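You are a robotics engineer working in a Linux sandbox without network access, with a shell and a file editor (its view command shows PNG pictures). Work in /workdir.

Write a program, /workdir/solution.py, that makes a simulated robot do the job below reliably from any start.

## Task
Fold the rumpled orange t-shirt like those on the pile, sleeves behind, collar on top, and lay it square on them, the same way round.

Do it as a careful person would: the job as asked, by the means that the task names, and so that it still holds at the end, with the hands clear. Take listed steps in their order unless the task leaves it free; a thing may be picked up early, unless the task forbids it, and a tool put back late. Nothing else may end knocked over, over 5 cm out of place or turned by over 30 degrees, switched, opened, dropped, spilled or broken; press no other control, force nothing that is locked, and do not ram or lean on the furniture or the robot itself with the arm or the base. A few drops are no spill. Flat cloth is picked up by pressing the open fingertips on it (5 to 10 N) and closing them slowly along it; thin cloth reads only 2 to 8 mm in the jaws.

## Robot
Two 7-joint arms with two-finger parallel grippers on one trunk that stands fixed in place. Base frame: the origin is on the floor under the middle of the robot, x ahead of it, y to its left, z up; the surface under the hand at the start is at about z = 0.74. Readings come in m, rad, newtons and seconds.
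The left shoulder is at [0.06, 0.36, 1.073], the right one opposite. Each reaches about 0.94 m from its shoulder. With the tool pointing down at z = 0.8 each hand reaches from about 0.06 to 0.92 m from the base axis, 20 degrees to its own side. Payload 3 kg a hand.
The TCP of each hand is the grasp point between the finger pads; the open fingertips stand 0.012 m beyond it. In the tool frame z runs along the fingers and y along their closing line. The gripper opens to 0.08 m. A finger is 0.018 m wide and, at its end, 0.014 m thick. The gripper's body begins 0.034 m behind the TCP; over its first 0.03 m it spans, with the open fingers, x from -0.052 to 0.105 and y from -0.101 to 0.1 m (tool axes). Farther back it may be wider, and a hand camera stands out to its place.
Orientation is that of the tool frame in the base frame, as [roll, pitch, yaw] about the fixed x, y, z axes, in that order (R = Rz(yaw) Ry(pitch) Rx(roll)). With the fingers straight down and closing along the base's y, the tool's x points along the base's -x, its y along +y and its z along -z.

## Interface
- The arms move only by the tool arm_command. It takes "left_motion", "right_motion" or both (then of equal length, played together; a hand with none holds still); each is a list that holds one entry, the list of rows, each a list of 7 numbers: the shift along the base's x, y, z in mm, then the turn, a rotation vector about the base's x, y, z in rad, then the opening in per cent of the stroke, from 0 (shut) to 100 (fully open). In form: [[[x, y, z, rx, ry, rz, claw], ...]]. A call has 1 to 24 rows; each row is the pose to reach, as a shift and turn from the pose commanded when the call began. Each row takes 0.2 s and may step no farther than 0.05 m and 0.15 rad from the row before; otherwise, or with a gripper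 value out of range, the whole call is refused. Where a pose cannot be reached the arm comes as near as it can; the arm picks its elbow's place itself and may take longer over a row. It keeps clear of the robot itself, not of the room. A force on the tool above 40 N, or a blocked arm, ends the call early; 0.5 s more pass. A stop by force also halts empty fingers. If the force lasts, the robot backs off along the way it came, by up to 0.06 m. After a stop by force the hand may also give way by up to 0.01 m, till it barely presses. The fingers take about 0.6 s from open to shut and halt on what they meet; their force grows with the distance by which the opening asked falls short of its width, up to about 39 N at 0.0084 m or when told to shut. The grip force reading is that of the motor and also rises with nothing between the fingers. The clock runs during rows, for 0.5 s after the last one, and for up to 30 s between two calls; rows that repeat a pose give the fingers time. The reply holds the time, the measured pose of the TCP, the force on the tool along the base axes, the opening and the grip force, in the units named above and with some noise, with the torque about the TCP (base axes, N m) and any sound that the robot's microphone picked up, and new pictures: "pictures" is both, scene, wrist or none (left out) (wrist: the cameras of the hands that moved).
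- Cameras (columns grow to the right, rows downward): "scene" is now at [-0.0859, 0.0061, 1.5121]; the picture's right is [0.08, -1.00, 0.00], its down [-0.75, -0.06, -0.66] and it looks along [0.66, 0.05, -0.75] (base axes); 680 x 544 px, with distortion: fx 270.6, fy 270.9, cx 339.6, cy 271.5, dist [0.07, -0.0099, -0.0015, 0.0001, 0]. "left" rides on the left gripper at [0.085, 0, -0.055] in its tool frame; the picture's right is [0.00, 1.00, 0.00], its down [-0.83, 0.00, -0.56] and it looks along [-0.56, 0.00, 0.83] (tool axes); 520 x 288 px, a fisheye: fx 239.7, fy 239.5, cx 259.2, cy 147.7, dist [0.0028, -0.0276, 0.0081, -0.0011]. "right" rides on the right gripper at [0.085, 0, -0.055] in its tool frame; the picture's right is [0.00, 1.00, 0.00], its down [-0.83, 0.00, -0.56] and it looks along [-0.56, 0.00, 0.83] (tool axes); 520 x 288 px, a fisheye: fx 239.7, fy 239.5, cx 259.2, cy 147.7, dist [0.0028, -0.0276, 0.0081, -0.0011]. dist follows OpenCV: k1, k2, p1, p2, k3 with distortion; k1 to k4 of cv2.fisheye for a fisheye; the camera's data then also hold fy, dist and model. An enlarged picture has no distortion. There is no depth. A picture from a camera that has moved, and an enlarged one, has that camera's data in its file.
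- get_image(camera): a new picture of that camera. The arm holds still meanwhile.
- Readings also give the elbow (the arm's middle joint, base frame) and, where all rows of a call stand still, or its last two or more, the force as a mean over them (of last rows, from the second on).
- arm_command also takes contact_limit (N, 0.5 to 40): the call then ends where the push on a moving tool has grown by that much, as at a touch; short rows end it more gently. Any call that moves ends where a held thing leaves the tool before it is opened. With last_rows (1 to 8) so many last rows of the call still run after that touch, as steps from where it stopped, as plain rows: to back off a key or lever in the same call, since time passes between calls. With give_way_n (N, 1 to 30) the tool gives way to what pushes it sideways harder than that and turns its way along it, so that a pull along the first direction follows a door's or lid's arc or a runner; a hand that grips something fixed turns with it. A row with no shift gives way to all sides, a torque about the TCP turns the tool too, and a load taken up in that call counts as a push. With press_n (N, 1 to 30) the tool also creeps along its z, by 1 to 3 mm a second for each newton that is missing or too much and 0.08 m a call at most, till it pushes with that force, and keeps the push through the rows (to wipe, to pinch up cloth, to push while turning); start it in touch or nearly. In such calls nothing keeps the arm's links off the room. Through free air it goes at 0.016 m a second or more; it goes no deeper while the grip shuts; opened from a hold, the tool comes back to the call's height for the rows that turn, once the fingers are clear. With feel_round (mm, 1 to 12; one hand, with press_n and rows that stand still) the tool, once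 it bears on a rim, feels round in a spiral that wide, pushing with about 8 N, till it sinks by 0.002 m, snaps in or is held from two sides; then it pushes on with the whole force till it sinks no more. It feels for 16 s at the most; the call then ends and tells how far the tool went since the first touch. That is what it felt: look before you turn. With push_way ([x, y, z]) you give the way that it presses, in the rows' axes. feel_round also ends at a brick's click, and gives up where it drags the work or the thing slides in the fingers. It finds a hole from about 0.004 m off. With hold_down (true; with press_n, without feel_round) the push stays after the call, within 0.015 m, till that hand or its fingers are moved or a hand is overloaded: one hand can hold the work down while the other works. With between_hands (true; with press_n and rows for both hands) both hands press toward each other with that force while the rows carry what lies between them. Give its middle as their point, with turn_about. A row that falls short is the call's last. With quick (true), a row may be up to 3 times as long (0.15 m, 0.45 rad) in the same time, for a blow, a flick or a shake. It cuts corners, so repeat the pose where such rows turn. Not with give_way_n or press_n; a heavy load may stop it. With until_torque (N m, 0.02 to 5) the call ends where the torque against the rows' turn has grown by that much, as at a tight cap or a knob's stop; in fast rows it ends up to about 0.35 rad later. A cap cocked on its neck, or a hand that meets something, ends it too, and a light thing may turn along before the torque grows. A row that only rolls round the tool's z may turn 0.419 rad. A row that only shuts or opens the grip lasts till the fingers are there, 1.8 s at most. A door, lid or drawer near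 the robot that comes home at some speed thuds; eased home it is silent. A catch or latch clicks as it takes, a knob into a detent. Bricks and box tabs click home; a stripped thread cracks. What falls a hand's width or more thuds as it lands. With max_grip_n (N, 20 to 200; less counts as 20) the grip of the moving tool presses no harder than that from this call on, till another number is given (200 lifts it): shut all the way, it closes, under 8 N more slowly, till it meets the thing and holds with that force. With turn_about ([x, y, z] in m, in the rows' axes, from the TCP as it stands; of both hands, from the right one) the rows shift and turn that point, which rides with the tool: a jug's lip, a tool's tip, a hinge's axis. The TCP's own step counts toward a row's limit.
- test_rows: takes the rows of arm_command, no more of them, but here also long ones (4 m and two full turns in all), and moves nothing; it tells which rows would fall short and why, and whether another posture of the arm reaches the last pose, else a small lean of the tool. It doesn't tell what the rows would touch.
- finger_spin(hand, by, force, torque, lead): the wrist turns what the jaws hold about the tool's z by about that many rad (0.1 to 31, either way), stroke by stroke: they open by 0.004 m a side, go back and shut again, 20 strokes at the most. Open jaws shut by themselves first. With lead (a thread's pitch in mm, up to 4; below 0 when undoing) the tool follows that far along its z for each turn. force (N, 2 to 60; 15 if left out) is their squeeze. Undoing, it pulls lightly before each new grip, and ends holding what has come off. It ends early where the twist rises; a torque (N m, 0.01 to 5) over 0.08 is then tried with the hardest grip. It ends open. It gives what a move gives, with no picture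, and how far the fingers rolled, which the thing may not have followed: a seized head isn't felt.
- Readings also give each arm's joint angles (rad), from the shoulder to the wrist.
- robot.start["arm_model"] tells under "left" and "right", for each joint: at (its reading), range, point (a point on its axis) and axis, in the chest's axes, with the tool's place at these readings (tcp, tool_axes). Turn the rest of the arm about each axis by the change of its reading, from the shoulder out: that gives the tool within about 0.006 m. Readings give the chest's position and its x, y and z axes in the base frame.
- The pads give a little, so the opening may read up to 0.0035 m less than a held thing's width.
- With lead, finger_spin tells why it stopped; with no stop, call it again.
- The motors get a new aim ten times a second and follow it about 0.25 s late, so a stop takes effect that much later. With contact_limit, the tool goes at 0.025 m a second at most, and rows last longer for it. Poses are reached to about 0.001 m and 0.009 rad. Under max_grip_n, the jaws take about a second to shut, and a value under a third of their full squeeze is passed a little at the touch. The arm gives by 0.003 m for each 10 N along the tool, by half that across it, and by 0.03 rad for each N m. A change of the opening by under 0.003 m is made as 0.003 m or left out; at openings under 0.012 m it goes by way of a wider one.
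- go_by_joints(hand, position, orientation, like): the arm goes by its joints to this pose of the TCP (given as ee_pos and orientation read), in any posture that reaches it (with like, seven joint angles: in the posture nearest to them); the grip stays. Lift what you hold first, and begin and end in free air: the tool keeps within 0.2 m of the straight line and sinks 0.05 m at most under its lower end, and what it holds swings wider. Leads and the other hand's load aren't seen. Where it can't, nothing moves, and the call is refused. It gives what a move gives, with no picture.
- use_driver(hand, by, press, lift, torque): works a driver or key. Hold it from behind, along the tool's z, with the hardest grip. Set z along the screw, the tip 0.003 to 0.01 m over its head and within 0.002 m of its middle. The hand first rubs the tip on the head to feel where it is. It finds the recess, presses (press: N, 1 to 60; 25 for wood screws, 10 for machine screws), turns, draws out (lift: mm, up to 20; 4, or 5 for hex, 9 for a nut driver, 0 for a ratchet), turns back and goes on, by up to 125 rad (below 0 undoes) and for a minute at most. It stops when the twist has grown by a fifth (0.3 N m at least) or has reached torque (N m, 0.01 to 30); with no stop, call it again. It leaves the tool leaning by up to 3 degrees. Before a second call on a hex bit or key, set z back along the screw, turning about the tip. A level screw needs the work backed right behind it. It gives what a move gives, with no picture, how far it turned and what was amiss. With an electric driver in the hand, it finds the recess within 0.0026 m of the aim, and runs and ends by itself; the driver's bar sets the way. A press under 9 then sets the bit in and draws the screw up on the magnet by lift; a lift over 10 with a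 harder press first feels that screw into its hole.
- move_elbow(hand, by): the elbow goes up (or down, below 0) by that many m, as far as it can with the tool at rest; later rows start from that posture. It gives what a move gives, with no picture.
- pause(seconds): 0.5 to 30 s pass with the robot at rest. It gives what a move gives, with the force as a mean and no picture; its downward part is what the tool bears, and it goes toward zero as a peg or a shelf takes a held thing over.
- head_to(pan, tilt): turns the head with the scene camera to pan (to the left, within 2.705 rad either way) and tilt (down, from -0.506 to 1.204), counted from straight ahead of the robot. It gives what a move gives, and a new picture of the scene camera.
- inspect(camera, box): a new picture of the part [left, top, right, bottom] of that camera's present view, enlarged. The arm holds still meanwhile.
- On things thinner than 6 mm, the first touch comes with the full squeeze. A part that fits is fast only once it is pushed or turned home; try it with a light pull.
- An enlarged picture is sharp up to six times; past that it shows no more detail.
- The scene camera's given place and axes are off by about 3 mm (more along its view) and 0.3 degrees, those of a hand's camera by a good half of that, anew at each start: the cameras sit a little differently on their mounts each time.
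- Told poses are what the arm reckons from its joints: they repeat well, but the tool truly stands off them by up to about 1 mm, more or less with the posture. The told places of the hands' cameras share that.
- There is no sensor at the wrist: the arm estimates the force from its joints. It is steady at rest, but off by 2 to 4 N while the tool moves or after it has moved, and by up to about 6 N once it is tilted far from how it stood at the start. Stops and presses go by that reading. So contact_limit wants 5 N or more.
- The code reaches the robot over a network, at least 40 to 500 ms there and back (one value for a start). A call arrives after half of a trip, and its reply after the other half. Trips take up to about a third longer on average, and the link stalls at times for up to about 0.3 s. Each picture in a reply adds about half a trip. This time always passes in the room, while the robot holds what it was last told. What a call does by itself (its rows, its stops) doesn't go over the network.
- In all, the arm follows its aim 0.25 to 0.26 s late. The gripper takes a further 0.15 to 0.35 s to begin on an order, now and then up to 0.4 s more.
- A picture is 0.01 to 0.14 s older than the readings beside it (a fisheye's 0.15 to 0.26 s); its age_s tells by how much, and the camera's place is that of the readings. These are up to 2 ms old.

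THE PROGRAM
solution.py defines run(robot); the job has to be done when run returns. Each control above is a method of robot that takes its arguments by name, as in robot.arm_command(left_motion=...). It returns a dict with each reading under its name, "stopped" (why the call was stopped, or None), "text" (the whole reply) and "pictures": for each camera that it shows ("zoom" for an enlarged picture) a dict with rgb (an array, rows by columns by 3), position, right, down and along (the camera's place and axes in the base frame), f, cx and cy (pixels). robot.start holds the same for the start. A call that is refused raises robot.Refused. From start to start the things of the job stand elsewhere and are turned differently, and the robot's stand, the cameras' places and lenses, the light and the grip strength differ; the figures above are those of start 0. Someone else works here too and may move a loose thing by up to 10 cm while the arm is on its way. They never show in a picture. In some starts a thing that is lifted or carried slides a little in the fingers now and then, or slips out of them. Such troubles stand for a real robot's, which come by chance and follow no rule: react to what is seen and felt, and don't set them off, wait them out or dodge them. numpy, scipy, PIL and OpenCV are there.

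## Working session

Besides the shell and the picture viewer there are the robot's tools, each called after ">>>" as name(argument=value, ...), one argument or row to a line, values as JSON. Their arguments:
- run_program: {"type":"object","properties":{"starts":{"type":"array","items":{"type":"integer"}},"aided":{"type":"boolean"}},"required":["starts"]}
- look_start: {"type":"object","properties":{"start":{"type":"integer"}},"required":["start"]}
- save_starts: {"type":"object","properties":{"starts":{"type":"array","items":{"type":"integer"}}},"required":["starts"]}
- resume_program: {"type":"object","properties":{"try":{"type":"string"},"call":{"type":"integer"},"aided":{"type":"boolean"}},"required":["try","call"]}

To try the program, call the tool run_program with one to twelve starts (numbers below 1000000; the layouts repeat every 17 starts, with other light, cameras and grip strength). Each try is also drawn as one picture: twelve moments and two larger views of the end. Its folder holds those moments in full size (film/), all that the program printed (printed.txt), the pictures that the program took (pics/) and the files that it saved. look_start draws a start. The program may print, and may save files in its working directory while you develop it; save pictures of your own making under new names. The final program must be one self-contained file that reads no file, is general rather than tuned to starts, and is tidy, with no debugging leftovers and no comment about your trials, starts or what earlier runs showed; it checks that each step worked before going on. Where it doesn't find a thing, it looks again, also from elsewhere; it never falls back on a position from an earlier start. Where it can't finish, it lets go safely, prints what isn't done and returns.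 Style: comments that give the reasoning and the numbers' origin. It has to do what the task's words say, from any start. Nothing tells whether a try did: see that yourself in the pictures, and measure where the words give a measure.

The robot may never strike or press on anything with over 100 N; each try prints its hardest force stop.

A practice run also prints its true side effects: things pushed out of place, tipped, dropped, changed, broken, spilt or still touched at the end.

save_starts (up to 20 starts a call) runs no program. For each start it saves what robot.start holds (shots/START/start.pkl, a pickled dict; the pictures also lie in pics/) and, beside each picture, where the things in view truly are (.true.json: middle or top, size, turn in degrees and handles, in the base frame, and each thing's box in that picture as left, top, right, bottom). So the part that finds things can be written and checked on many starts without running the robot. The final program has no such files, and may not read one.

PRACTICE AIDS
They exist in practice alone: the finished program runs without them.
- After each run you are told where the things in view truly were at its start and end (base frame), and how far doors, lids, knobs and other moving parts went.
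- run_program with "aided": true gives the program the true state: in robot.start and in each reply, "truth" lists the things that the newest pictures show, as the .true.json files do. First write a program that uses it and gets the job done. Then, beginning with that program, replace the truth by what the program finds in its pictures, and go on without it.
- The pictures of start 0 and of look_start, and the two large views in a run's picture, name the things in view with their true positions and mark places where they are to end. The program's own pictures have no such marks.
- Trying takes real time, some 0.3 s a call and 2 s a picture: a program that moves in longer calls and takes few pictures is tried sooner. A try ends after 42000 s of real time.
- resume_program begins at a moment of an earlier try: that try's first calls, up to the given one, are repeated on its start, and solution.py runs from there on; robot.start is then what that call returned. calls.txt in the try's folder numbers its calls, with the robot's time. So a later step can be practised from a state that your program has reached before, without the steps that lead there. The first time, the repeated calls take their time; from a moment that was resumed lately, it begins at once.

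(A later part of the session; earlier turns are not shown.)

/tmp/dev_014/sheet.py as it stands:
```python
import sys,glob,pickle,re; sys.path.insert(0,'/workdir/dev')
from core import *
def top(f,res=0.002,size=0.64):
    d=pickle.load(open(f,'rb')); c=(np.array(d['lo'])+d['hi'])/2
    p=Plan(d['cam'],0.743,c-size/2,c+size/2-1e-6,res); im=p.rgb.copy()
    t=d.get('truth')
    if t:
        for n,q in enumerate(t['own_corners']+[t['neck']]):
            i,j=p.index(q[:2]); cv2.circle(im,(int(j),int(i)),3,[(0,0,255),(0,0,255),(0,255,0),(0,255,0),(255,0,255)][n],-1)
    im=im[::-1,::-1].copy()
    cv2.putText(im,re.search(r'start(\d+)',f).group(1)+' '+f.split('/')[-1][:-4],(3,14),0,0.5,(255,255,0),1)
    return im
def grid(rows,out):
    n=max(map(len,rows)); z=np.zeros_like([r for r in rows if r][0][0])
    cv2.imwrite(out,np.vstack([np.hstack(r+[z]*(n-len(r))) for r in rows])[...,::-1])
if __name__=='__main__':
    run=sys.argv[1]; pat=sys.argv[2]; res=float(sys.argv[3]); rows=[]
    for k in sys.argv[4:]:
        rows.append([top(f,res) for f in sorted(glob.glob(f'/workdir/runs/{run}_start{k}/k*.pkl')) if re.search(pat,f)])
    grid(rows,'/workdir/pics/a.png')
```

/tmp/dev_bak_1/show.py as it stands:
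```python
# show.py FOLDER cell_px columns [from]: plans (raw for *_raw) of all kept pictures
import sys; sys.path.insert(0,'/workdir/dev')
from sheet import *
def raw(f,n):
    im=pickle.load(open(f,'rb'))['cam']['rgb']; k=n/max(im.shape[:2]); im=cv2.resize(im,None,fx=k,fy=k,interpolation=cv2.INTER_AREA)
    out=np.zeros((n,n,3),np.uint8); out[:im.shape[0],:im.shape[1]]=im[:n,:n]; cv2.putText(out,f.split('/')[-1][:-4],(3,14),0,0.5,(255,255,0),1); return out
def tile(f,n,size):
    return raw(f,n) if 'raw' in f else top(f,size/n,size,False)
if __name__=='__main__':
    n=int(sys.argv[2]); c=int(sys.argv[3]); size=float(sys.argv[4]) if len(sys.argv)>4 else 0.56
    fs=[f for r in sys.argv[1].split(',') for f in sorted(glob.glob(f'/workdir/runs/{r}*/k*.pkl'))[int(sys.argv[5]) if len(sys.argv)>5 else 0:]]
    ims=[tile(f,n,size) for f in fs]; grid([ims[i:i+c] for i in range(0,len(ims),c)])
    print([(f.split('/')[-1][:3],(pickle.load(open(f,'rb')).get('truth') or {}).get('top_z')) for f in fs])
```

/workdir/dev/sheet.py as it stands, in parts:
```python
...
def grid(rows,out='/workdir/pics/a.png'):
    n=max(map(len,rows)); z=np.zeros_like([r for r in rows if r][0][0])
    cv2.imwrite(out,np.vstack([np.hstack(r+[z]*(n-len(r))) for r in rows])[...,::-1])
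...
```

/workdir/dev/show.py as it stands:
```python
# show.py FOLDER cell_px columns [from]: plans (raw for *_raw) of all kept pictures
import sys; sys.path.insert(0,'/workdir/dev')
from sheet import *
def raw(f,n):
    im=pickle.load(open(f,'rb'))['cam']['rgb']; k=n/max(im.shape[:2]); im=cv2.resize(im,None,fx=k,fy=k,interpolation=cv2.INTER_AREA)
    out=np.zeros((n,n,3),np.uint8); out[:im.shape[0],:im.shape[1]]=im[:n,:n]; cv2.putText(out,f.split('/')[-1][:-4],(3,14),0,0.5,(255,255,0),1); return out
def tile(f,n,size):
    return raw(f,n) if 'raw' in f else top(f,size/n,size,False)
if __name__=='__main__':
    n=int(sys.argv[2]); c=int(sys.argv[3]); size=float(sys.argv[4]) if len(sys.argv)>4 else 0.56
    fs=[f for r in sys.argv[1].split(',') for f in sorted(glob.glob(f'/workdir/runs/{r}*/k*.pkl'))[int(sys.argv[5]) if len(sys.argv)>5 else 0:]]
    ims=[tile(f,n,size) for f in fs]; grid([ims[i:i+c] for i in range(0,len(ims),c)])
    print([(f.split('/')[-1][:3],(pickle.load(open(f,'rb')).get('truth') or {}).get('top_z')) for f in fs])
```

```bash
cd /workdir; for s in 34 35 36 37 38 40 41 42 46 48 49 50; do echo "=== $s (layout $((s%17)))"; grep -E "^(HOLD|MISHAP|FLAT|strip|FAULT|RESTART|folded|loading|NOT DONE|lift|lower end|REL|laid|felt|site|   elbow|   !!)" runs/030_start$s/full.txt | cut -c1-260; done | head -330; ls runs/030_start35
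```

```text
=== 34 (layout 0)
felt 0.7407 8.5
folded [ 0.523 -0.43 ] 32.3 [0.177 0.213] top 0.78 print [ 0.001 -0.056] fill 0.962 juts [0.002 0.001 0.007 0.001] [([0.529, -0.428], -58.0, 0), ([0.525, -0.43], -61.0, 0)]
site 0.343 0.06 -0.0 0.04
HOLD rope 0 
HOLD ends 0.08 
   !! stopped in row 8 (left hand): the force on the tool changed by as much as was asked; the commanded pose now lies on the row's line, as far along as the tool got | stopped in row 8 (left hand): the force on the tool changed by as much as was asked; the co
HOLD sleeves 0.8 
   !! stopped in row 6 (left hand): the force on the tool changed by as much as was asked; the commanded pose now lies on the row's line, as far along as the tool got | stopped in row 6 (left hand): the force on the tool changed by as much as was asked; the co
HOLD sleeves 1.17 
   !! stopped in row 7 (right hand): the force on the tool changed by as much as was asked; the commanded pose now lies on the row's line, as far along as the tool got | stopped in row 7 (right hand): the force on the tool changed by as much as was asked; the 
HOLD rope 0 
HOLD ends -0.05 
   !! stopped in row 5 (right hand): the force on the tool changed by as much as was asked; the commanded pose now lies on the row's line, as far along as the tool got | stopped in row 5 (right hand): the force on the tool changed by as much as was asked; the 
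HOLD hem 0.11 
FLAT 240.8
strip [[78, 79, 81, 80, 78, 80, 84, 86], [91, 93, 95, 94, 93, 93, 96, 102]]
folded [ 0.523 -0.43 ] 31.9 [0.176 0.213] top 0.781 print [ 0.    -0.055] fill 0.959 juts [0.002 0.001 0.007 0.001] [([0.529, -0.428], -58.0, 0), ([0.525, -0.43], -61.0, 0)]
loading 0.08 0.0 0.043 far 0.763
folded [ 0.484 -0.368] 33.9 [0.177 0.211] top 0.78 print [ 0.001 -0.055] fill 0.958 juts [0.003 0.002 0.007 0.001] [([0.486, -0.364], -56.0, 0), ([0.482, -0.369], -57.0, 0)]
felt 0.776 7.4
lift 0.074 -0.066 -0.004 [0.0059, 0.0031]
lower end -0.014 width 0.11 z 0.03
lower end -0.011 width 0.106 z 0.034
REL hang [(0.003, 0.108, 0.029), (0.026, 0.126, 0.022), (-0.084, 0.119, 0.321), (0.089, 0.129, 0.316), (0.007, 0.052, 0.411)] top 1.212 [([0.486, -0.364], -56.0, 0)]
REL drawn [(0.007, 0.064, 0.01), (0.008, 0.069, 0.025), (-0.094, -0.111, 0.116), (0.085, -0.083, 0.117), (0.002, -0.153, 0.218)] top 1.023 [([0.486, -0.364], -56.0, 0), ([0.482, -0.369], -57.0, 0)]
REL landed [(0.008, 0.063, 0.01), (0.007, 0.068, 0.025), (-0.069, 0.031, 0.0), (0.075, 0.017, 0.011), (-0.001, 0.038, 0.031)] top 0.824 [([0.486, -0.364], -56.0, 0), ([0.482, -0.369], -57.0, 0)]
   elbow left [-0.794, -0.258, 0.702, 2.208, 0.18, 1.138, -0.681]
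   elbow now [-0.063, -0.195, 0.019, 2.213, 0.002, 1.122, -0.543] None t: 397.3
REL end [(0.009, 0.064, 0.009), (0.006, 0.07, 0.021), (-0.069, 0.031, 0.001), (0.076, 0.016, 0.013), (0.013, 0.087, 0.002)] top 0.82 [([0.486, -0.364], -56.0, 0), ([0.482, -0.369], -57.0, 0)]
folded [ 0.471 -0.366] 34.6 [0.176 0.215] top 0.812 print [ 0.013 -0.048] fill 0.951 juts [0.001 0.006 0.008 0.001] [([0.486, -0.364], -56.0, 0), ([0.482, -0.369], -57.0, 0)]
laid low [-0.078 -0.117] high [0.098 0.099] off [ 0.021 -0.002] top 0.032
FAULT the shirt doesn't lie square on the pile
=== 35 (layout 1)
felt 0.7403 8.5
folded [ 0.405 -0.375] 33.2 [0.177 0.214] top 0.772 print [ 0.001 -0.055] fill 0.96 juts [0.002 0.001 0.007 0.001] [([0.411, -0.374], -57.0, 0), ([0.406, -0.375], -59.0, 0)]
site 0.323 0.07 -0.1 0.38
HOLD rope 0 
HOLD ends 0.17 
   !! stopped in row 5 (right hand): the force on the tool changed by as much as was asked; the commanded pose now lies on the row's line, as far along as the tool got | stopped in row 5 (right hand): the force on the tool changed by as much as was asked; the 
HOLD hem -0.04 
FLAT 89.7
strip [[92, 93, 93, 93, 91, 90, 92, 93], [80, 85, 89, 91, 90, 87, 89, 91]]
folded [ 0.405 -0.375] 33.4 [0.178 0.214] top 0.771 print [ 0.002 -0.055] fill 0.96 juts [0.002 0.001 0.007 0.001] [([0.411, -0.374], -57.0, 0), ([0.406, -0.375], -59.0, 0)]
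loading 0.0 0.0 0.001 far 0.731
felt 0.7763 8.0
lift 0.074 -0.066 0.0 [0.0021, 0.0032]
lower end -0.024 width 0.151 z 0.022
lower end -0.013 width 0.138 z 0.024
REL hang [(0.027, 0.115, 0.034), (-0.063, 0.112, 0.005), (-0.079, 0.106, 0.281), (0.076, 0.098, 0.308), (0.014, 0.068, 0.42)] top 1.21 [([0.411, -0.374], -57.0, 0)]
REL drawn [(0.023, 0.052, 0.015), (-0.089, 0.067, 0.008), (-0.078, -0.1, 0.082), (0.075, -0.116, 0.108), (0.008, -0.135, 0.227)] top 1.02 [([0.411, -0.374], -57.0, 0), ([0.406, -0.375], -59.0, 0)]
REL landed [(0.023, 0.051, 0.009), (-0.095, 0.069, 0.005), (-0.069, -0.051, 0.017), (0.094, -0.008, 0.016), (0.002, 0.048, 0.03)] top 0.824 [([0.411, -0.374], -57.0, 0), ([0.406, -0.375], -59.0, 0)]
REL end [(0.023, 0.052, 0.009), (-0.093, 0.068, 0.002), (-0.07, -0.052, 0.017), (0.094, -0.009, 0.017), (0.002, 0.086, 0.001)] top 0.825 [([0.411, -0.374], -57.0, 0), ([0.406, -0.375], -59.0, 0)]
folded [ 0.398 -0.384] 31.1 [0.195 0.217] top 0.802 print [ 0.016 -0.048] fill 0.949 juts [0.002 0.004 0.007 0.002] [([0.411, -0.374], -57.0, 0), ([0.406, -0.375], -59.0, 0)]
laid low [-0.101 -0.119] high [0.098 0.097] off [ 0.013 -0.004] top 0.031
=== 36 (layout 2)
felt 0.7402 8.2
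folded [ 0.583 -0.481] -30.2 [0.178 0.214] top 0.772 print [ 0.    -0.057] fill 0.964 juts [0.002 0.001 0.007 0.001] [([0.582, -0.482], -120.0, 0), ([0.58, -0.474], -123.0, 0)]
site 0.341 0.04 -0.0 0.043
HOLD rope 0 
HOLD ends -0.16 
   !! stopped in row 5 (right hand): the force on the tool changed by as much as was asked; the commanded pose now lies on the row's line, as far along as the tool got | stopped in row 5 (right hand): the force on the tool changed by as much as was asked; the 
HOLD hem 0.12 
FLAT 94.7
strip [[99, 98, 99, 100, 100, 99, 106, 109], [90, 91, 93, 95, 97, 98, 101, 102]]
folded [ 0.582 -0.481] -29.0 [0.178 0.214] top 0.772 print [ 0.003 -0.056] fill 0.966 juts [0.001 0.002 0.007 0.001] [([0.582, -0.482], -120.0, 0), ([0.58, -0.474], -123.0, 0)]
loading 0.24 4.5 0.112 far 0.743
folded [ 0.574 -0.257] 35.4 [0.177 0.213] top 0.773 print [ 0.001 -0.056] fill 0.964 juts [0.002 0.001 0.007 0.001] [([0.576, -0.26], -55.0, 0), ([0.572, -0.264], -56.0, 0)]
felt 0.7769 7.0
lift 0.084 -0.067 -0.002 [0.0029, 0.0083]
lower end -0.026 width 0.149 z 0.05
lower end -0.017 width 0.141 z 0.052
REL hang [(0.018, 0.116, 0.037), (-0.024, 0.121, 0.022), (-0.061, 0.129, 0.317), (0.13, 0.099, 0.336), (0.02, 0.073, 0.413)] top 1.213 [([0.576, -0.26], -55.0, 0)]
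REL drawn [(0.02, 0.068, 0.015), (-0.037, 0.072, 0.01), (-0.065, -0.082, 0.117), (0.12, -0.111, 0.134), (0.011, -0.132, 0.22)] top 1.02 [([0.576, -0.26], -55.0, 0), ([0.572, -0.264], -56.0, 0)]
REL landed [(0.02, 0.066, 0.008), (-0.039, 0.072, 0.009), (-0.086, 0.023, 0.013), (0.102, 0.031, 0.007), (0.004, 0.054, 0.027)] top 0.821 [([0.576, -0.26], -55.0, 0), ([0.572, -0.264], -56.0, 0)]
REL end [(0.019, 0.067, 0.009), (-0.038, 0.072, 0.009), (-0.086, 0.023, 0.014), (0.102, 0.031, 0.011), (0.005, 0.1, 0.001)] top 0.821 [([0.576, -0.26], -55.0, 0), ([0.572, -0.264], -56.0, 0)]
folded [ 0.572 -0.258] 31.1 [0.205 0.222] top 0.798 print [ 0.    -0.044] fill 0.939 juts [0.012 0.002 0.01  0.002] [([0.576, -0.26], -55.0, 0), ([0.572, -0.264], -56.0, 0)]
laid low [-0.108 -0.113] high [0.1   0.109] off [0.003 0.01 ] top 0.025
=== 37 (layout 3)
felt 0.7403 7.5
folded [ 0.452 -0.393] -12.8 [0.178 0.213] top 0.775 print [ 0.001 -0.056] fill 0.965 juts [0.002 0.001 0.007 0.001] [([0.452, -0.391], -104.0, 0), ([0.45, -0.39], -106.0, 0)]
site 0.347 0.07 -0.0 0.043
HOLD rope 0 
HOLD ends -0.15 
   !! stopped in row 8 (right hand): the force on the tool changed by as much as was asked; the commanded pose now lies on the row's line, as far along as the tool got | stopped in row 8 (right hand): the force on the tool changed by as much as was asked; the 
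HOLD sleeves 0.7 
   !! stopped in row 5 (right hand): the force on the tool changed by as much as was asked; the commanded pose now lies on the row's line, as far along as the tool got | stopped in row 5 (right hand): the force on the tool changed by as much as was asked; the 
HOLD sleeves 0.66 
   !! stopped in row 5 (left hand): the force on the tool changed by as much as was asked; the commanded pose now lies on the row's line, as far along as the tool got | stopped in row 5 (left hand): the force on the tool changed by as much as was asked; the co
HOLD rope 0 
HOLD ends 0.07 
   !! stopped in row 6 (left hand): the force on the tool changed by as much as was asked; the commanded pose now lies on the row's line, as far along as the tool got | stopped in row 6 (left hand): the force on the tool changed by as much as was asked; the co
HOLD hem -0.23 
HOLD rope 0 face up
HOLD ends 0.2 
   !! stopped in row 5 (left hand): the force on the tool changed by as much as was asked; the commanded pose now lies on the row's line, as far along as the tool got | stopped in row 5 (left hand): the force on the tool changed by as much as was asked; the co
HOLD sleeves 0.6 
   !! stopped in row 5 (left hand): the force on the tool changed by as much as was asked; the commanded pose now lies on the row's line, as far along as the tool got | stopped in row 5 (left hand): the force on the tool changed by as much as was asked; the co
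HOLD hem 0.33 
FLAT 277.6
strip [[75, 75, 78, 79, 79, 81, 85, 88], [142, 143, 129, 104, 94, 109, 114, 124]]
FAULT the sides aren't folded straight
folded [ 0.452 -0.393] -13.2 [0.178 0.213] top 0.774 print [ 0.001 -0.056] fill 0.962 juts [0.002 0.001 0.007 0.001] [([0.452, -0.391], -104.0, 0), ([0.45, -0.39], -106.0, 0)]
loading 0.08 4.5 0.053 far 0.754
folded [ 0.456 -0.32 ] 10.3 [0.178 0.213] top 0.774 print [ 0.001 -0.056] fill 0.96 juts [0.003 0.001 0.008 0.001] [([0.454, -0.32], -80.0, 0), ([0.454, -0.313], -81.0, 0)]
felt 0.7769 7.9
lift 0.084 -0.057 -0.008 [0.0057, 0.0026]
lower end -0.002 width 0.13 z 0.039
lower end -0.001 width 0.129 z 0.039
REL hang [(-0.005, 0.118, 0.03), (-0.083, 0.166, 0.04), (-0.128, 0.086, 0.347), (0.075, 0.119, 0.322), (0.024, 0.037, 0.397)] top 1.207 [([0.454, -0.32], -80.0, 0), ([0.454, -0.313], -81.0, 0)]
REL drawn [(0.007, 0.079, 0.021), (-0.104, 0.072, -0.035), (-0.125, -0.129, 0.15), (0.07, -0.089, 0.124), (0.023, -0.169, 0.205)] top 1.009 [([0.454, -0.32], -80.0, 0), ([0.454, -0.313], -81.0, 0)]
REL landed [(0.006, 0.077, 0.011), (-0.101, 0.073, -0.038), (-0.12, 0.073, -0.026), (0.052, 0.02, 0.014), (0.02, 0.035, 0.042)] top 0.841 [([0.454, -0.32], -80.0, 0), ([0.454, -0.313], -81.0, 0)]
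REL end [(0.005, 0.077, 0.011), (-0.101, 0.073, -0.039), (-0.119, 0.072, -0.026), (0.052, 0.02, 0.014), (0.015, 0.042, 0.036)] top 0.85 [([0.454, -0.32], -80.0, 0), ([0.454, -0.313], -81.0, 0)]
folded [ 0.448 -0.325] 11.6 [0.21  0.208] top 0.8 print [ 0.024 -0.042] fill 0.925 juts [0.012 0.004 0.008 0.002] [([0.454, -0.32], -80.0, 0), ([0.454, -0.313], -81.0, 0)]
laid low [-0.11  -0.112] high [0.103 0.095] off [0.018 0.006] top 0.025
=== 38 (layout 4)
   !! stopped in row 9 (left hand): the force on the tool passed its limit at 40 N (the readings are from after the stop); the commanded pose is now the measured one | stops so far: 1, the hardest at 40 N / stopped in row 9 (left hand): the force on the tool p
NOT DONE stopped in row 9 (left hand): the force on the tool passed its limit at 40 N (the readings are from after the stop); the commanded pose is now the measured one
=== 40 (layout 6)
felt 0.7401 7.8
folded [ 0.462 -0.197] -8.3 [0.178 0.214] top 0.777 print [ 0.002 -0.056] fill 0.962 juts [0.002 0.002 0.008 0.001] [([0.465, -0.196], -99.0, 0), ([0.463, -0.198], -102.0, 0)]
site 0.361 0.23 -0.6 0.162
HOLD rope 0 
HOLD ends -0.11 
   !! stopped in row 5 (left hand): the force on the tool changed by as much as was asked; the commanded pose now lies on the row's line, as far along as the tool got | stopped in row 5 (left hand): the force on the tool changed by as much as was asked; the co
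HOLD hem -1.59 
HOLD hem -0.09 
   elbow right [0.754, -0.258, -0.742, 2.201, -0.19, 1.147, -0.391]
   elbow now [0.754, -0.258, -0.742, 2.201, -0.19, 1.147, -0.389] None t: 126.5
HOLD rope 0 
HOLD ends -0.01 
   !! stopped in row 6 (left hand): the force on the tool changed by as much as was asked; the commanded pose now lies on the row's line, as far along as the tool got | stopped in row 6 (left hand): the force on the tool changed by as much as was asked; the co
   elbow left [-0.831, -0.262, 0.737, 2.206, 0.187, 1.133, -0.693]
   elbow now [-0.096, -0.19, 0.054, 2.21, 0.003, 1.121, -0.55] None t: 184.7
HOLD rope 0 
HOLD ends -0.1 
   !! stopped in row 6 (right hand): the force on the tool changed by as much as was asked; the commanded pose now lies on the row's line, as far along as the tool got | stopped in row 6 (right hand): the force on the tool changed by as much as was asked; the 
HOLD sleeves 0.63 
   !! stopped in row 4 (right hand): the force on the tool changed by as much as was asked; the commanded pose now lies on the row's line, as far along as the tool got | stopped in row 4 (right hand): the force on the tool changed by as much as was asked; the 
HOLD hem 0.17 
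MISHAP the cloth isn't in the jaws
HOLD hem 0.16 
   !! stopped in row 14 (right hand): the force on the tool passed its limit at 50 N (the readings are from after the stop); the commanded pose is now the measured one | stops so far: 1, the hardest at 50 N / stopped in row 14 (right hand): the force on the to
MISHAP stopped in row 14 (right hand): the force on the tool passed its limit at 50 N (the readings are from after the stop); the commanded pose is now the measured one
HOLD rope 0 
   elbow left [-0.906, -0.283, 0.806, 2.203, 0.22, 1.145, -0.71]
   elbow now [-0.572, -0.22, 0.503, 2.208, 0.113, 1.129, -0.627] None t: 323.2
HOLD ends -0.07 
   !! stopped in row 6 (right hand): the force on the tool changed by as much as was asked; the commanded pose now lies on the row's line, as far along as the tool got | stops so far: 1, the hardest at 50 N / stopped in row 6 (right hand): the force on the too
   elbow right [0.927, -0.323, -0.89, 2.21, -0.283, 1.152, -0.323]
   elbow now [0.794, -0.279, -0.775, 2.213, -0.223, 1.14, -0.368] None t: 350.0
HOLD sleeves -0.69 
   !! stopped in row 5 (right hand): the force on the tool changed by as much as was asked; the commanded pose now lies on the row's line, as far along as the tool got | stops so far: 1, the hardest at 50 N / stopped in row 5 (right hand): the force on the too
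   elbow left [-0.878, -0.274, 0.778, 2.206, 0.211, 1.141, -0.705]
   elbow now [-0.473, -0.209, 0.407, 2.21, 0.091, 1.126, -0.611] None t: 381.1
HOLD hem -0.24 
FLAT 404.7
strip [[90, 88, 86, 82, 84, 88, 91, 93], [90, 87, 91, 88, 88, 86, 97, 101]]
folded [ 0.459 -0.19 ] -10.9 [0.185 0.214] top 0.777 print [-0.002 -0.056] fill 0.956 juts [0.002 0.001 0.008 0.001] [([0.462, -0.193], -101.0, 0), ([0.467, -0.187], -100.0, 0)]
loading 0.0 0.0 0.0 far 0.7
felt 0.7791 5.1
lift 0.075 -0.066 0.002 [0.0033, 0.0026]
   elbow left [2.386, -0.707, -1.62, 1.422, -0.435, 1.634, -1.484]
   elbow now [2.613, -0.34, -2.157, 1.445, -0.014, 1.553, -1.747] None t: 502.2
lower end -0.015 width 0.116 z 0.033
lower end -0.005 width 0.109 z 0.033
   !! None | left hand out of reach, approached as far as the arm can: row 7 (row 7: joint 1 at its end (1 is at the shoulder); short by 0.041 m and 0.052 rad) / stops so far: 1, the hardest at 50 N
RESTART a hand fell short of its place
   elbow left [1.468, -0.848, -1.206, 2.155, -0.782, 1.422, 0.059]
   elbow now [0.091, -0.197, -0.126, 2.215, -0.017, 1.121, -0.525] None t: 530.5
NOT DONE a hand fell short of its place
=== 41 (layout 7)
felt 0.7406 9.7
folded [ 0.614 -0.278] -31.6 [0.177 0.215] top 0.776 print [ 0.003 -0.057] fill 0.966 juts [0.    0.002 0.008 0.001] [([0.615, -0.278], -123.0, 0), ([0.614, -0.27], -126.0, 0)]
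site 0.351 0.1 -0.1 0.05
HOLD rope 0 
HOLD ends 0.03 
   !! stopped in row 7 (left hand): the force on the tool changed by as much as was asked; the commanded pose now lies on the row's line, as far along as the tool got | stopped in row 7 (left hand): the force on the tool changed by as much as was asked; the co
HOLD hem -0.29 
FLAT 98.3
strip [[92, 94, 94, 92, 92, 92, 95, 98], [82, 85, 86, 84, 86, 87, 89, 89]]
folded [ 0.613 -0.278] -31.8 [0.177 0.214] top 0.778 print [ 0.003 -0.056] fill 0.966 juts [0.001 0.002 0.008 0.001] [([0.615, -0.278], -123.0, 0), ([0.614, -0.27], -126.0, 0)]
loading 0.12 4.5 0.117 far 0.81
folded [ 0.642 -0.17 ] 3.2 [0.179 0.216] top 0.775 print [ 0.003 -0.056] fill 0.959 juts [0.001 0.002 0.008 0.001] [([0.643, -0.169], -88.0, 0), ([0.642, -0.168], -90.0, 0)]
felt 0.7762 7.5
lift 0.074 -0.074 -0.001 [0.0034, 0.0072]
lower end 0.002 width 0.154 z 0.026
lower end -0.001 width 0.154 z 0.031
REL hang [(0.045, 0.127, -0.001), (0.001, 0.115, 0.027), (-0.08, 0.106, 0.325), (0.101, 0.07, 0.272), (-0.009, 0.081, 0.415)] top 1.212 [([0.643, -0.169], -88.0, 0)]
REL drawn [(0.047, 0.1, 0.014), (-0.027, 0.079, 0.024), (-0.081, -0.1, 0.126), (0.108, -0.138, 0.073), (-0.013, -0.127, 0.219)] top 1.016 [([0.643, -0.169], -88.0, 0), ([0.642, -0.168], -90.0, 0)]
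REL landed [(0.045, 0.093, 0.015), (-0.03, 0.078, 0.016), (-0.078, 0.023, 0.01), (0.112, -0.046, -0.011), (-0.009, 0.059, 0.025)] top 0.822 [([0.643, -0.169], -88.0, 0), ([0.642, -0.168], -90.0, 0)]
REL end [(0.041, 0.095, 0.015), (-0.03, 0.079, 0.017), (-0.079, 0.021, 0.013), (0.109, -0.046, -0.013), (-0.008, 0.089, 0.017)] top 0.824 [([0.643, -0.169], -88.0, 0), ([0.642, -0.168], -90.0, 0)]
folded [ 0.638 -0.167] 0.2 [0.195 0.213] top 0.805 print [-0.012 -0.065] fill 0.924 juts [0.015 0.003 0.013 0.024] [([0.643, -0.169], -88.0, 0), ([0.642, -0.168], -90.0, 0)]
laid low [-0.097 -0.111] high [0.103 0.1  ] off [-0.008 -0.013] top 0.03
=== 42 (layout 8)
felt 0.7401 8.7
folded [ 0.568 -0.409] -4.6 [0.179 0.214] top 0.772 print [ 0.001 -0.056] fill 0.959 juts [0.002 0.002 0.007 0.001] [([0.568, -0.41], -95.0, 0), ([0.567, -0.411], -98.0, 0)]
site 0.349 0.06 -0.0 0.043
HOLD rope 0 
HOLD ends 0.12 
   !! stopped in row 5 (left hand): the force on the tool changed by as much as was asked; the commanded pose now lies on the row's line, as far along as the tool got | stopped in row 5 (left hand): the force on the tool changed by as much as was asked; the co
HOLD hem -0.18 
FLAT 100.6
strip [[89, 90, 92, 92, 90, 91, 96, 99], [85, 84, 82, 81, 81, 81, 81, 90]]
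folded [ 0.568 -0.409] -4.6 [0.179 0.213] top 0.773 print [ 0.001 -0.055] fill 0.964 juts [0.002 0.002 0.007 0.001] [([0.568, -0.41], -95.0, 0), ([0.567, -0.411], -98.0, 0)]
loading 0.12 4.5 0.068 far 0.762
folded [ 0.544 -0.301] 29.2 [0.177 0.212] top 0.773 print [ 0.001 -0.056] fill 0.963 juts [0.002 0.001 0.007 0.001] [([0.545, -0.3], -61.0, 0), ([0.543, -0.304], -62.0, 0)]
felt 0.7755 7.4
lift 0.074 -0.071 -0.005 [0.0019, 0.0021]
lower end 0.002 width 0.093 z 0.034
lower end 0.001 width 0.091 z 0.035
REL hang [(0.005, 0.083, 0.014), (-0.018, 0.17, 0.032), (-0.075, 0.097, 0.328), (0.048, 0.12, 0.299), (0.009, 0.036, 0.396)] top 1.203 [([0.545, -0.3], -61.0, 0)]
REL drawn [(0.023, 0.082, 0.01), (-0.019, 0.084, 0.018), (-0.068, -0.102, 0.128), (0.039, -0.091, 0.102), (0.01, -0.171, 0.203)] top 1.008 [([0.545, -0.3], -61.0, 0), ([0.542, -0.304], -62.0, 0)]
REL landed [(0.023, 0.082, 0.009), (-0.02, 0.083, 0.018), (-0.041, 0.031, 0.009), (0.036, -0.026, 0.009), (0.01, 0.056, 0.038)] top 0.834 [([0.545, -0.3], -61.0, 0), ([0.542, -0.304], -62.0, 0)]
REL end [(0.023, 0.082, 0.009), (-0.02, 0.083, 0.017), (-0.041, 0.031, 0.01), (0.036, -0.026, 0.009), (-0.0, 0.074, 0.018)] top 0.827 [([0.545, -0.3], -61.0, 0), ([0.542, -0.304], -62.0, 0)]
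folded [ 0.536 -0.307] 28.5 [0.17  0.208] top 0.813 print [ 0.007 -0.057] fill 0.922 juts [0.001 0.011 0.005 0.003] [([0.545, -0.3], -61.0, 0), ([0.542, -0.304], -62.0, 0)]
laid low [-0.088 -0.115] high [0.085 0.093] off [ 0.004 -0.012] top 0.039
=== 46 (layout 12)
felt 0.7403 8.4
folded [ 0.523 -0.299] -2.2 [0.177 0.213] top 0.776 print [ 0.002 -0.056] fill 0.965 juts [0.001 0.002 0.008 0.001] [([0.525, -0.298], -93.0, 0), ([0.523, -0.298], -96.0, 0)]
site 0.347 0.12 -0.2 0.068
HOLD rope 0 
HOLD ends 0.13 
   !! stopped in row 6 (left hand): the force on the tool changed by as much as was asked; the commanded pose now lies on the row's line, as far along as the tool got | stopped in row 6 (left hand): the force on the tool changed by as much as was asked; the co
HOLD hem 0.08 
FLAT 94.8
strip [[83, 86, 88, 89, 89, 90, 94, 98], [85, 89, 93, 95, 95, 96, 99, 102]]
folded [ 0.522 -0.299] -2.6 [0.177 0.213] top 0.777 print [ 0.001 -0.056] fill 0.964 juts [0.002 0.001 0.007 0.001] [([0.525, -0.298], -93.0, 0), ([0.523, -0.298], -96.0, 0)]
loading 0.06 1.0 0.037 far 0.757
folded [ 0.523 -0.246] 2.9 [0.178 0.212] top 0.775 print [ 0.001 -0.056] fill 0.961 juts [0.002 0.002 0.007 0.001] [([0.523, -0.245], -87.0, 0), ([0.522, -0.242], -88.0, 0)]
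felt 0.7765 7.7
lift 0.079 -0.069 -0.002 [0.0022, 0.0077]
lower end -0.027 width 0.127 z 0.037
lower end -0.021 width 0.121 z 0.043
REL hang [(-0.002, 0.126, 0.042), (0.0, 0.114, 0.02), (-0.056, 0.1, 0.322), (0.119, 0.101, 0.34), (0.018, 0.059, 0.418)] top 1.217 [([0.522, -0.245], -87.0, 0)]
REL drawn [(0.017, 0.08, 0.015), (-0.019, 0.073, 0.015), (-0.055, -0.109, 0.121), (0.112, -0.11, 0.133), (0.01, -0.145, 0.225)] top 1.027 [([0.522, -0.245], -87.0, 0), ([0.522, -0.242], -88.0, 0)]
REL landed [(0.013, 0.078, 0.008), (-0.021, 0.071, 0.012), (-0.084, -0.0, 0.009), (0.054, 0.056, 0.008), (-0.001, 0.041, 0.032)] top 0.822 [([0.522, -0.245], -87.0, 0), ([0.522, -0.242], -88.0, 0)]
REL end [(0.013, 0.078, 0.008), (-0.021, 0.071, 0.012), (-0.084, -0.0, 0.01), (0.054, 0.056, 0.009), (-0.002, 0.057, 0.031)] top 0.839 [([0.522, -0.245], -87.0, 0), ([0.522, -0.242], -88.0, 0)]
folded [ 0.514 -0.238] -2.1 [0.185 0.205] top 0.814 print [ 0.007 -0.048] fill 0.896 juts [0.017 0.008 0.011 0.001] [([0.522, -0.245], -87.0, 0), ([0.522, -0.242], -88.0, 0)]
laid low [-0.091 -0.115] high [0.094 0.091] off [0.018 0.   ] top 0.039
=== 48 (layout 14)
felt 0.7404999999999999 10.0
folded [ 0.455 -0.353] -24.0 [0.178 0.214] top 0.775 print [ 0.002 -0.056] fill 0.966 juts [0.001 0.001 0.008 0.001] [([0.458, -0.356], -115.0, 0), ([0.456, -0.347], -117.0, 0)]
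site 0.359 0.11 -0.0 0.069
HOLD rope 0 
HOLD ends -0.12 
   !! stopped in row 4 (right hand): the force on the tool changed by as much as was asked; the commanded pose now lies on the row's line, as far along as the tool got | stopped in row 4 (right hand): the force on the tool changed by as much as was asked; the 
HOLD sleeves 0.68 
   !! stopped in row 6 (left hand): the force on the tool changed by as much as was asked; the commanded pose now lies on the row's line, as far along as the tool got | stopped in row 6 (left hand): the force on the tool changed by as much as was asked; the co
HOLD hem 0.18 
FLAT 136.6
strip [[89, 90, 92, 92, 95, 97, 101, 103], [89, 88, 90, 91, 92, 85, 85, 89]]
folded [ 0.454 -0.353] -23.9 [0.178 0.213] top 0.775 print [ 0.003 -0.055] fill 0.968 juts [0.001 0.001 0.007 0.001] [([0.458, -0.356], -115.0, 0), ([0.456, -0.347], -117.0, 0)]
loading 0.1 3.0 0.054 far 0.755
folded [ 0.475 -0.261] -4.8 [0.179 0.214] top 0.774 print [ 0.    -0.055] fill 0.96 juts [0.003 0.001 0.007 0.002] [([0.48, -0.263], -95.0, 0), ([0.478, -0.266], -95.0, 0)]
felt 0.7765 7.7
lift 0.075 -0.065 -0.038 [0.002, 0.002]
lower end -0.008 width 0.19 z 0.026
lower end -0.004 width 0.191 z 0.029
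REL hang [(0.068, 0.135, 0.009), (-0.061, 0.13, 0.019), (-0.078, 0.118, 0.293), (0.122, 0.087, 0.279), (0.011, 0.051, 0.412)] top 1.207 [([0.48, -0.263], -95.0, 0)]
REL drawn [(0.067, 0.075, 0.009), (-0.059, 0.061, 0.027), (-0.076, -0.094, 0.096), (0.117, -0.115, 0.079), (0.009, -0.151, 0.223)] top 1.02 [([0.48, -0.263], -95.0, 0), ([0.478, -0.266], -95.0, 0)]
REL landed [(0.067, 0.074, 0.01), (-0.056, 0.063, 0.009), (-0.072, -0.028, 0.017), (0.106, -0.052, -0.005), (0.006, 0.039, 0.032)] top 0.832 [([0.48, -0.263], -95.0, 0), ([0.478, -0.266], -95.0, 0)]
REL end [(0.067, 0.075, 0.007), (-0.056, 0.064, 0.01), (-0.072, -0.029, 0.017), (0.105, -0.052, -0.005), (0.003, 0.085, 0.001)] top 0.818 [([0.48, -0.263], -95.0, 0), ([0.478, -0.266], -95.0, 0)]
folded [ 0.463 -0.262] -4.0 [0.201 0.217] top 0.806 print [-0.    -0.052] fill 0.971 juts [0.004 0.001 0.008 0.002] [([0.48, -0.263], -95.0, 0), ([0.478, -0.266], -95.0, 0)]
laid low [-0.103 -0.12 ] high [0.099 0.096] off [-0.003 -0.008] top 0.032
=== 49 (layout 15)
felt 0.7402 7.2
folded [ 0.495 -0.406] -17.6 [0.178 0.215] top 0.773 print [ 0.003 -0.057] fill 0.965 juts [0.001 0.002 0.008 0.001] [([0.497, -0.406], -109.0, 0), ([0.495, -0.4], -111.0, 0)]
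site 0.343 0.07 -0.0 0.048
HOLD rope 0 
HOLD ends -0.14 
   !! stopped in row 5 (right hand): the force on the tool changed by as much as was asked; the commanded pose now lies on the row's line, as far along as the tool got | stopped in row 5 (right hand): the force on the tool changed by as much as was asked; the 
HOLD hem 0.21 
FLAT 100.7
strip [[91, 91, 91, 93, 92, 92, 97, 103], [85, 87, 90, 89, 87, 83, 87, 87]]
folded [ 0.493 -0.405] -18.4 [0.178 0.213] top 0.774 print [ 0.002 -0.055] fill 0.966 juts [0.002 0.002 0.007 0.001] [([0.497, -0.406], -109.0, 0), ([0.495, -0.4], -111.0, 0)]
loading 0.12 4.0 0.066 far 0.761
folded [ 0.501 -0.293] 12.7 [0.178 0.214] top 0.773 print [ 0.002 -0.056] fill 0.965 juts [0.002 0.001 0.008 0.001] [([0.502, -0.292], -78.0, 0), ([0.501, -0.287], -80.0, 0)]
felt 0.7761 7.6
lift 0.074 -0.075 -0.028 [0.005, 0.004]
lower end -0.015 width 0.142 z 0.032
lower end -0.011 width 0.138 z 0.032
REL hang [(0.006, 0.103, 0.031), (-0.044, 0.12, -0.002), (-0.09, 0.109, 0.283), (0.104, 0.102, 0.322), (-0.007, 0.07, 0.409)] top 1.208 [([0.502, -0.292], -78.0, 0)]
REL drawn [(0.007, 0.074, 0.021), (-0.041, 0.101, 0.01), (-0.085, -0.094, 0.08), (0.094, -0.101, 0.123), (-0.015, -0.134, 0.214)] top 1.013 [([0.502, -0.292], -78.0, 0), ([0.501, -0.287], -80.0, 0)]
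REL landed [(0.011, 0.074, 0.015), (-0.042, 0.1, 0.011), (-0.09, -0.043, 0.018), (0.09, 0.016, 0.011), (-0.017, 0.047, 0.024)] top 0.823 [([0.502, -0.292], -78.0, 0), ([0.501, -0.287], -80.0, 0)]
REL end [(0.01, 0.075, 0.014), (-0.038, 0.099, 0.011), (-0.091, -0.043, 0.017), (0.091, 0.016, 0.012), (-0.017, 0.052, 0.029)] top 0.837 [([0.502, -0.292], -78.0, 0), ([0.501, -0.287], -80.0, 0)]
folded [ 0.494 -0.294] 10.7 [0.189 0.208] top 0.806 print [-0.002 -0.056] fill 0.932 juts [0.011 0.005 0.009 0.002] [([0.502, -0.292], -78.0, 0), ([0.501, -0.287], -80.0, 0)]
laid low [-0.096 -0.112] high [0.094 0.095] off [-0.001 -0.007] top 0.033
=== 50 (layout 16)
felt 0.7404 7.1
folded [ 0.408 -0.427] -30.7 [0.18  0.215] top 0.772 print [ 0.001 -0.056] fill 0.961 juts [0.002 0.001 0.007 0.001] [([0.411, -0.428], -121.0, 0), ([0.409, -0.42], -124.0, 0)]
site 0.323 0.03 -0.0 0.218
HOLD rope 0 
HOLD ends -0.07 
   !! stopped in row 5 (right hand): the force on the tool changed by as much as was asked; the commanded pose now lies on the row's line, as far along as the tool got | stopped in row 5 (right hand): the force on the tool changed by as much as was asked; the 
HOLD hem 0.19 
FLAT 100.6
strip [[93, 93, 96, 98, 97, 98, 107, 112], [90, 93, 93, 94, 92, 85, 87, 95]]
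folded [ 0.408 -0.427] -30.7 [0.178 0.214] top 0.774 print [ 0.001 -0.055] fill 0.963 juts [0.002 0.001 0.007 0.002] [([0.411, -0.428], -121.0, 0), ([0.409, -0.42], -124.0, 0)]
loading 0.2 1.5 0.079 far 0.758
folded [ 0.48 -0.25] -10.4 [0.179 0.216] top 0.771 print [ 0.003 -0.056] fill 0.96 juts [0.001 0.002 0.008 0.001] [([0.483, -0.249], -102.0, 0), ([0.48, -0.253], -102.0, 0)]
felt 0.777 7.9
   elbow right [1.841, 0.489, -2.023, 2.19, 0.468, 1.218, -0.902]
   elbow now [2.347, 0.253, -2.438, 2.208, 0.182, 1.134, -0.681] None t: 199.0
lift 0.082 -0.067 -0.043 [0.0032, 0.0025]
lower end -0.015 width 0.147 z 0.026
lower end -0.007 width 0.14 z 0.023
REL hang [(0.023, 0.086, 0.027), (-0.034, 0.099, 0.007), (-0.102, 0.097, 0.293), (0.094, 0.114, 0.325), (0.001, 0.071, 0.421)] top 1.212 [([0.483, -0.249], -102.0, 0)]
REL drawn [(0.041, 0.084, 0.021), (-0.025, 0.087, 0.02), (-0.106, -0.098, 0.094), (0.088, -0.089, 0.127), (-0.008, -0.129, 0.228)] top 1.019 [([0.483, -0.249], -102.0, 0), ([0.48, -0.253], -102.0, 0)]
REL landed [(0.042, 0.082, 0.019), (-0.024, 0.089, 0.017), (-0.117, -0.034, 0.011), (0.072, 0.03, 0.008), (-0.006, 0.053, 0.035)] top 0.825 [([0.483, -0.249], -102.0, 0), ([0.48, -0.253], -102.0, 0)]
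REL end [(0.043, 0.085, 0.013), (-0.022, 0.09, 0.016), (-0.117, -0.036, 0.01), (0.072, 0.029, 0.009), (-0.007, 0.089, 0.021)] top 0.825 [([0.483, -0.249], -102.0, 0), ([0.48, -0.253], -102.0, 0)]
folded [ 0.475 -0.256] -11.1 [0.21  0.205] top 0.806 print [ 0.011 -0.059] fill 0.934 juts [0.004 0.015 0.008 0.019] [([0.483, -0.249], -102.0, 0), ([0.48, -0.253], -102.0, 0)]
laid low [-0.112 -0.107] high [0.098 0.099] off [ 0.002 -0.007] top 0.035
calls.txt
film
film.png
full.txt
k01_folded.pkl
k02_look.pkl
k03_tip.pkl
k04_look.pkl
k05_look.pkl
k06_look.pkl
k07_look.pkl
k08_look.pkl
k09_look.pkl
k10_look.pkl
k11_folded.pkl
k12_look.pkl
k13_look.pkl
k14_raw.pkl
k15_endraw.pkl
k16_folded.pkl
pics
printed.txt
solution.py
```

```bash
cd /workdir; cat > dev/ends.py <<'E'
# ends.py RUN px starts...: hanging strip, oblique end, top view
import sys; sys.path.insert(0,'/workdir/dev')
from show import *
run=sys.argv[1]; n=int(sys.argv[2]); rows=[]; what=sys.argv[3].split(',')
tiles=[]
for k in sys.argv[4:]:
    fs=sorted(glob.glob(f'/workdir/runs/{run}_start{k}/k*.pkl'))
    for w in what:
        c=[f for f in fs if f.endswith('_'+w+'.pkl')]
        tiles.append(tile(c[-1],n,0.34 if w!='look' else 0.56) if c else np.zeros((n,n,3),np.uint8))
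c=max(1,1800//n)//len(what)*len(what)
grid([tiles[i:i+c] for i in range(0,len(tiles),c)])
E
python3 dev/ends.py 030 440 endraw,folded 34 35 36 41 42 46
```

```text
(no output)
```

View /workdir/pics/a.png

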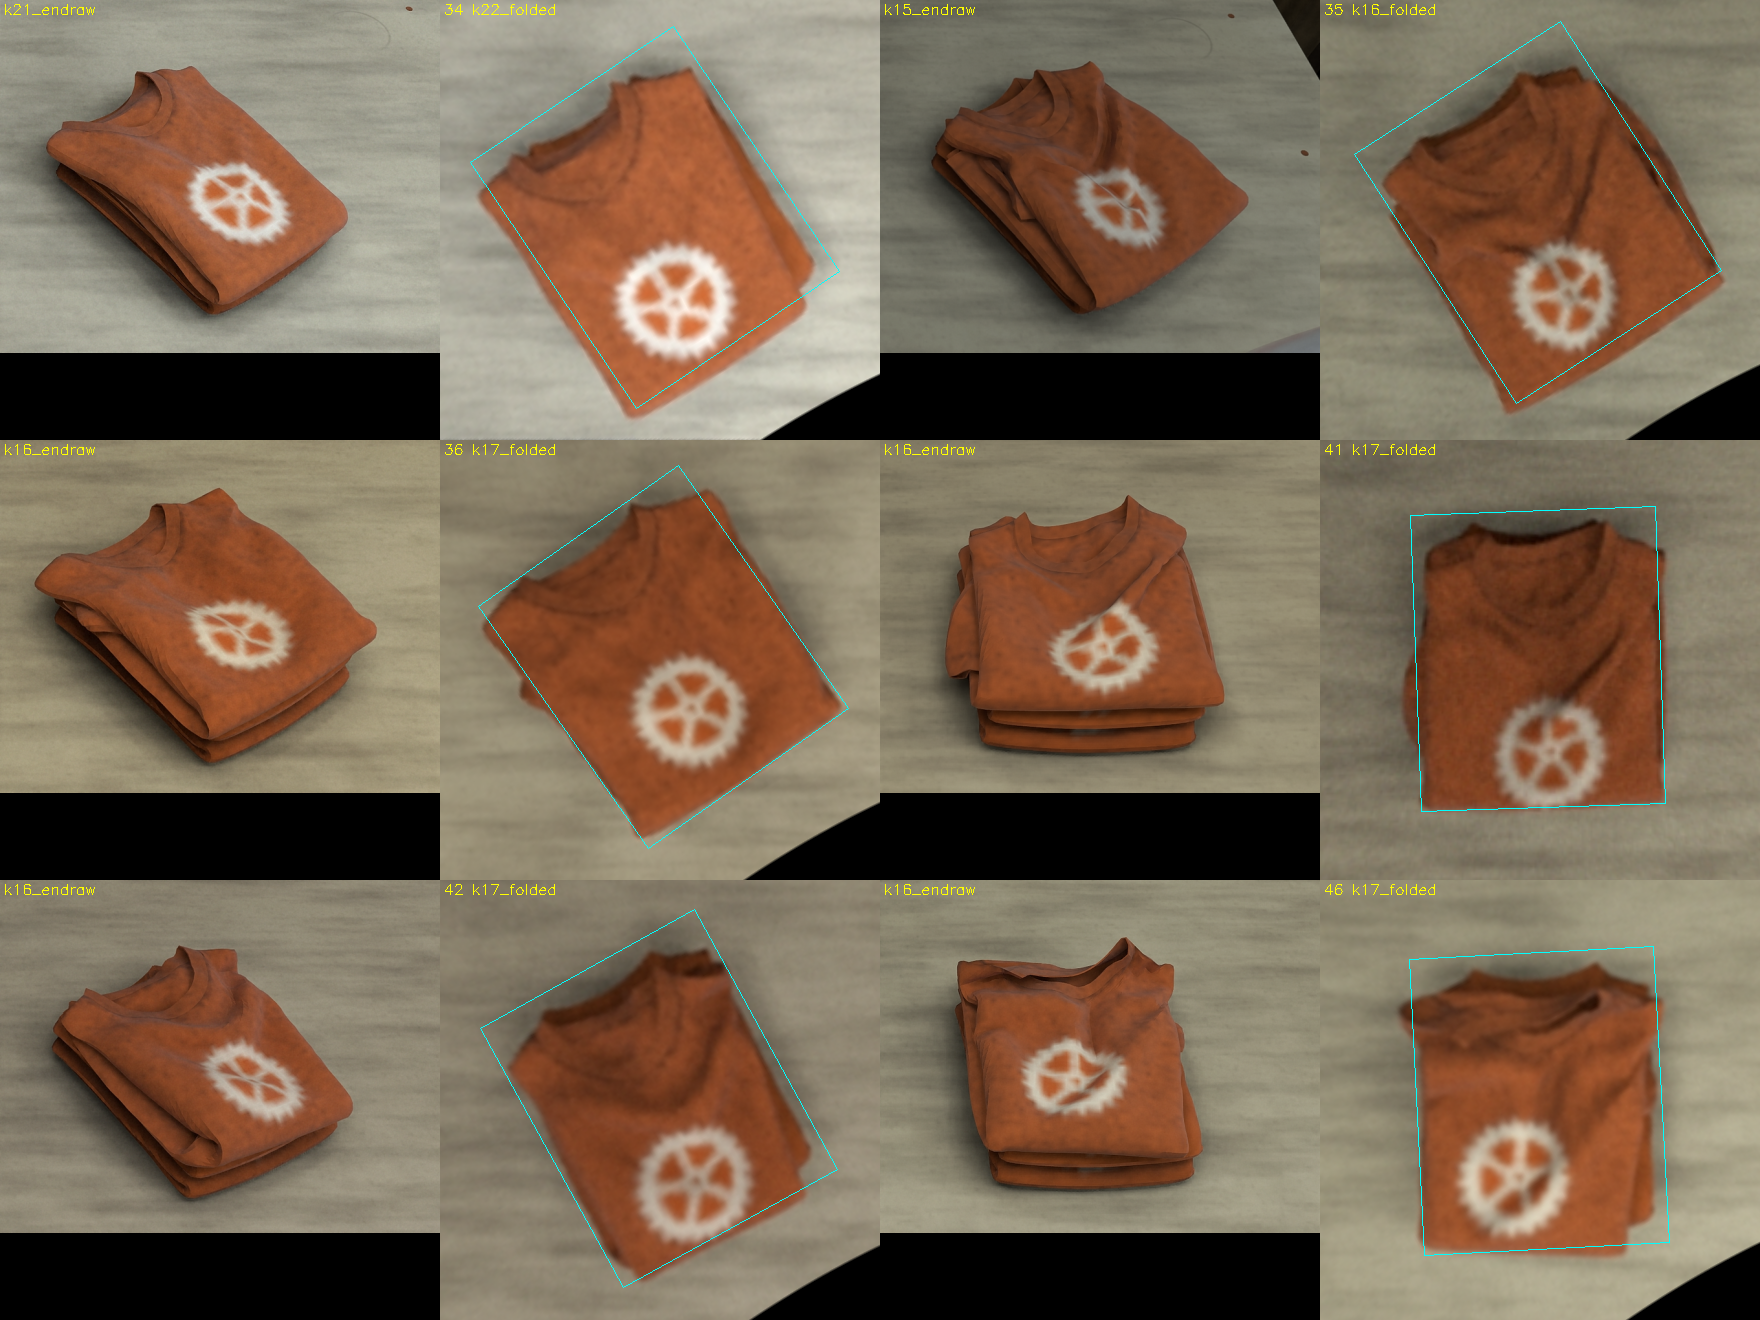

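```bash
cd /workdir; python3 dev/ends.py 030 440 endraw,folded 48 49 50 37; cp pics/a.png pics/b.png; python3 dev/ends.py 030 360 raw 34 35 36 41 42 46 48 49 50 37; tail -5 runs/030_start38/full.txt | cut -c1-600; cat runs/030_start35/printed.txt
```

```text
      T [[0.716, -0.017, 0.742], [0.784, 0.046, 0.742], [0.796, 0.085, 0.741], [0.65, -0.026, 0.741]] [0.683, 0.147, 0.742] 0.2 0.813
[42s t=19.2] 10 rows   | r [0.55, -0.3797, 1.1004] err=0 yaw=0.50 lean=0.00 F=[1.3, -1.6, 0.4] gap=0.0359 g=0.0 q=[0.1, -0.2, -0.1, 2.2, -0.0, 1.1, -0.5]
      T [[0.716, -0.017, 0.742], [0.784, 0.046, 0.742], [0.796, 0.085, 0.741], [0.65, -0.026, 0.741]] [0.683, 0.147, 0.742] 0.2 0.813
[48s t=22.5] 10 rows   | l [0.5499, 0.3802, 1.1008] err=1 yaw=-0.50 lean=0.00 F=[-1.1, 0.4, 1.4] gap=0.0359 g=0.0 q=[0.0, -0.2, -0.1, 2.2, -0.0, 1.1, -0.5]
      T [[0.716, -0.017, 0.742], [0.784, 0.046, 0.742], [0.796, 0.085, 0.741], [0.65, -0.026, 0.741]] [0.683, 0.147, 0.742] 0.2 0.813
```

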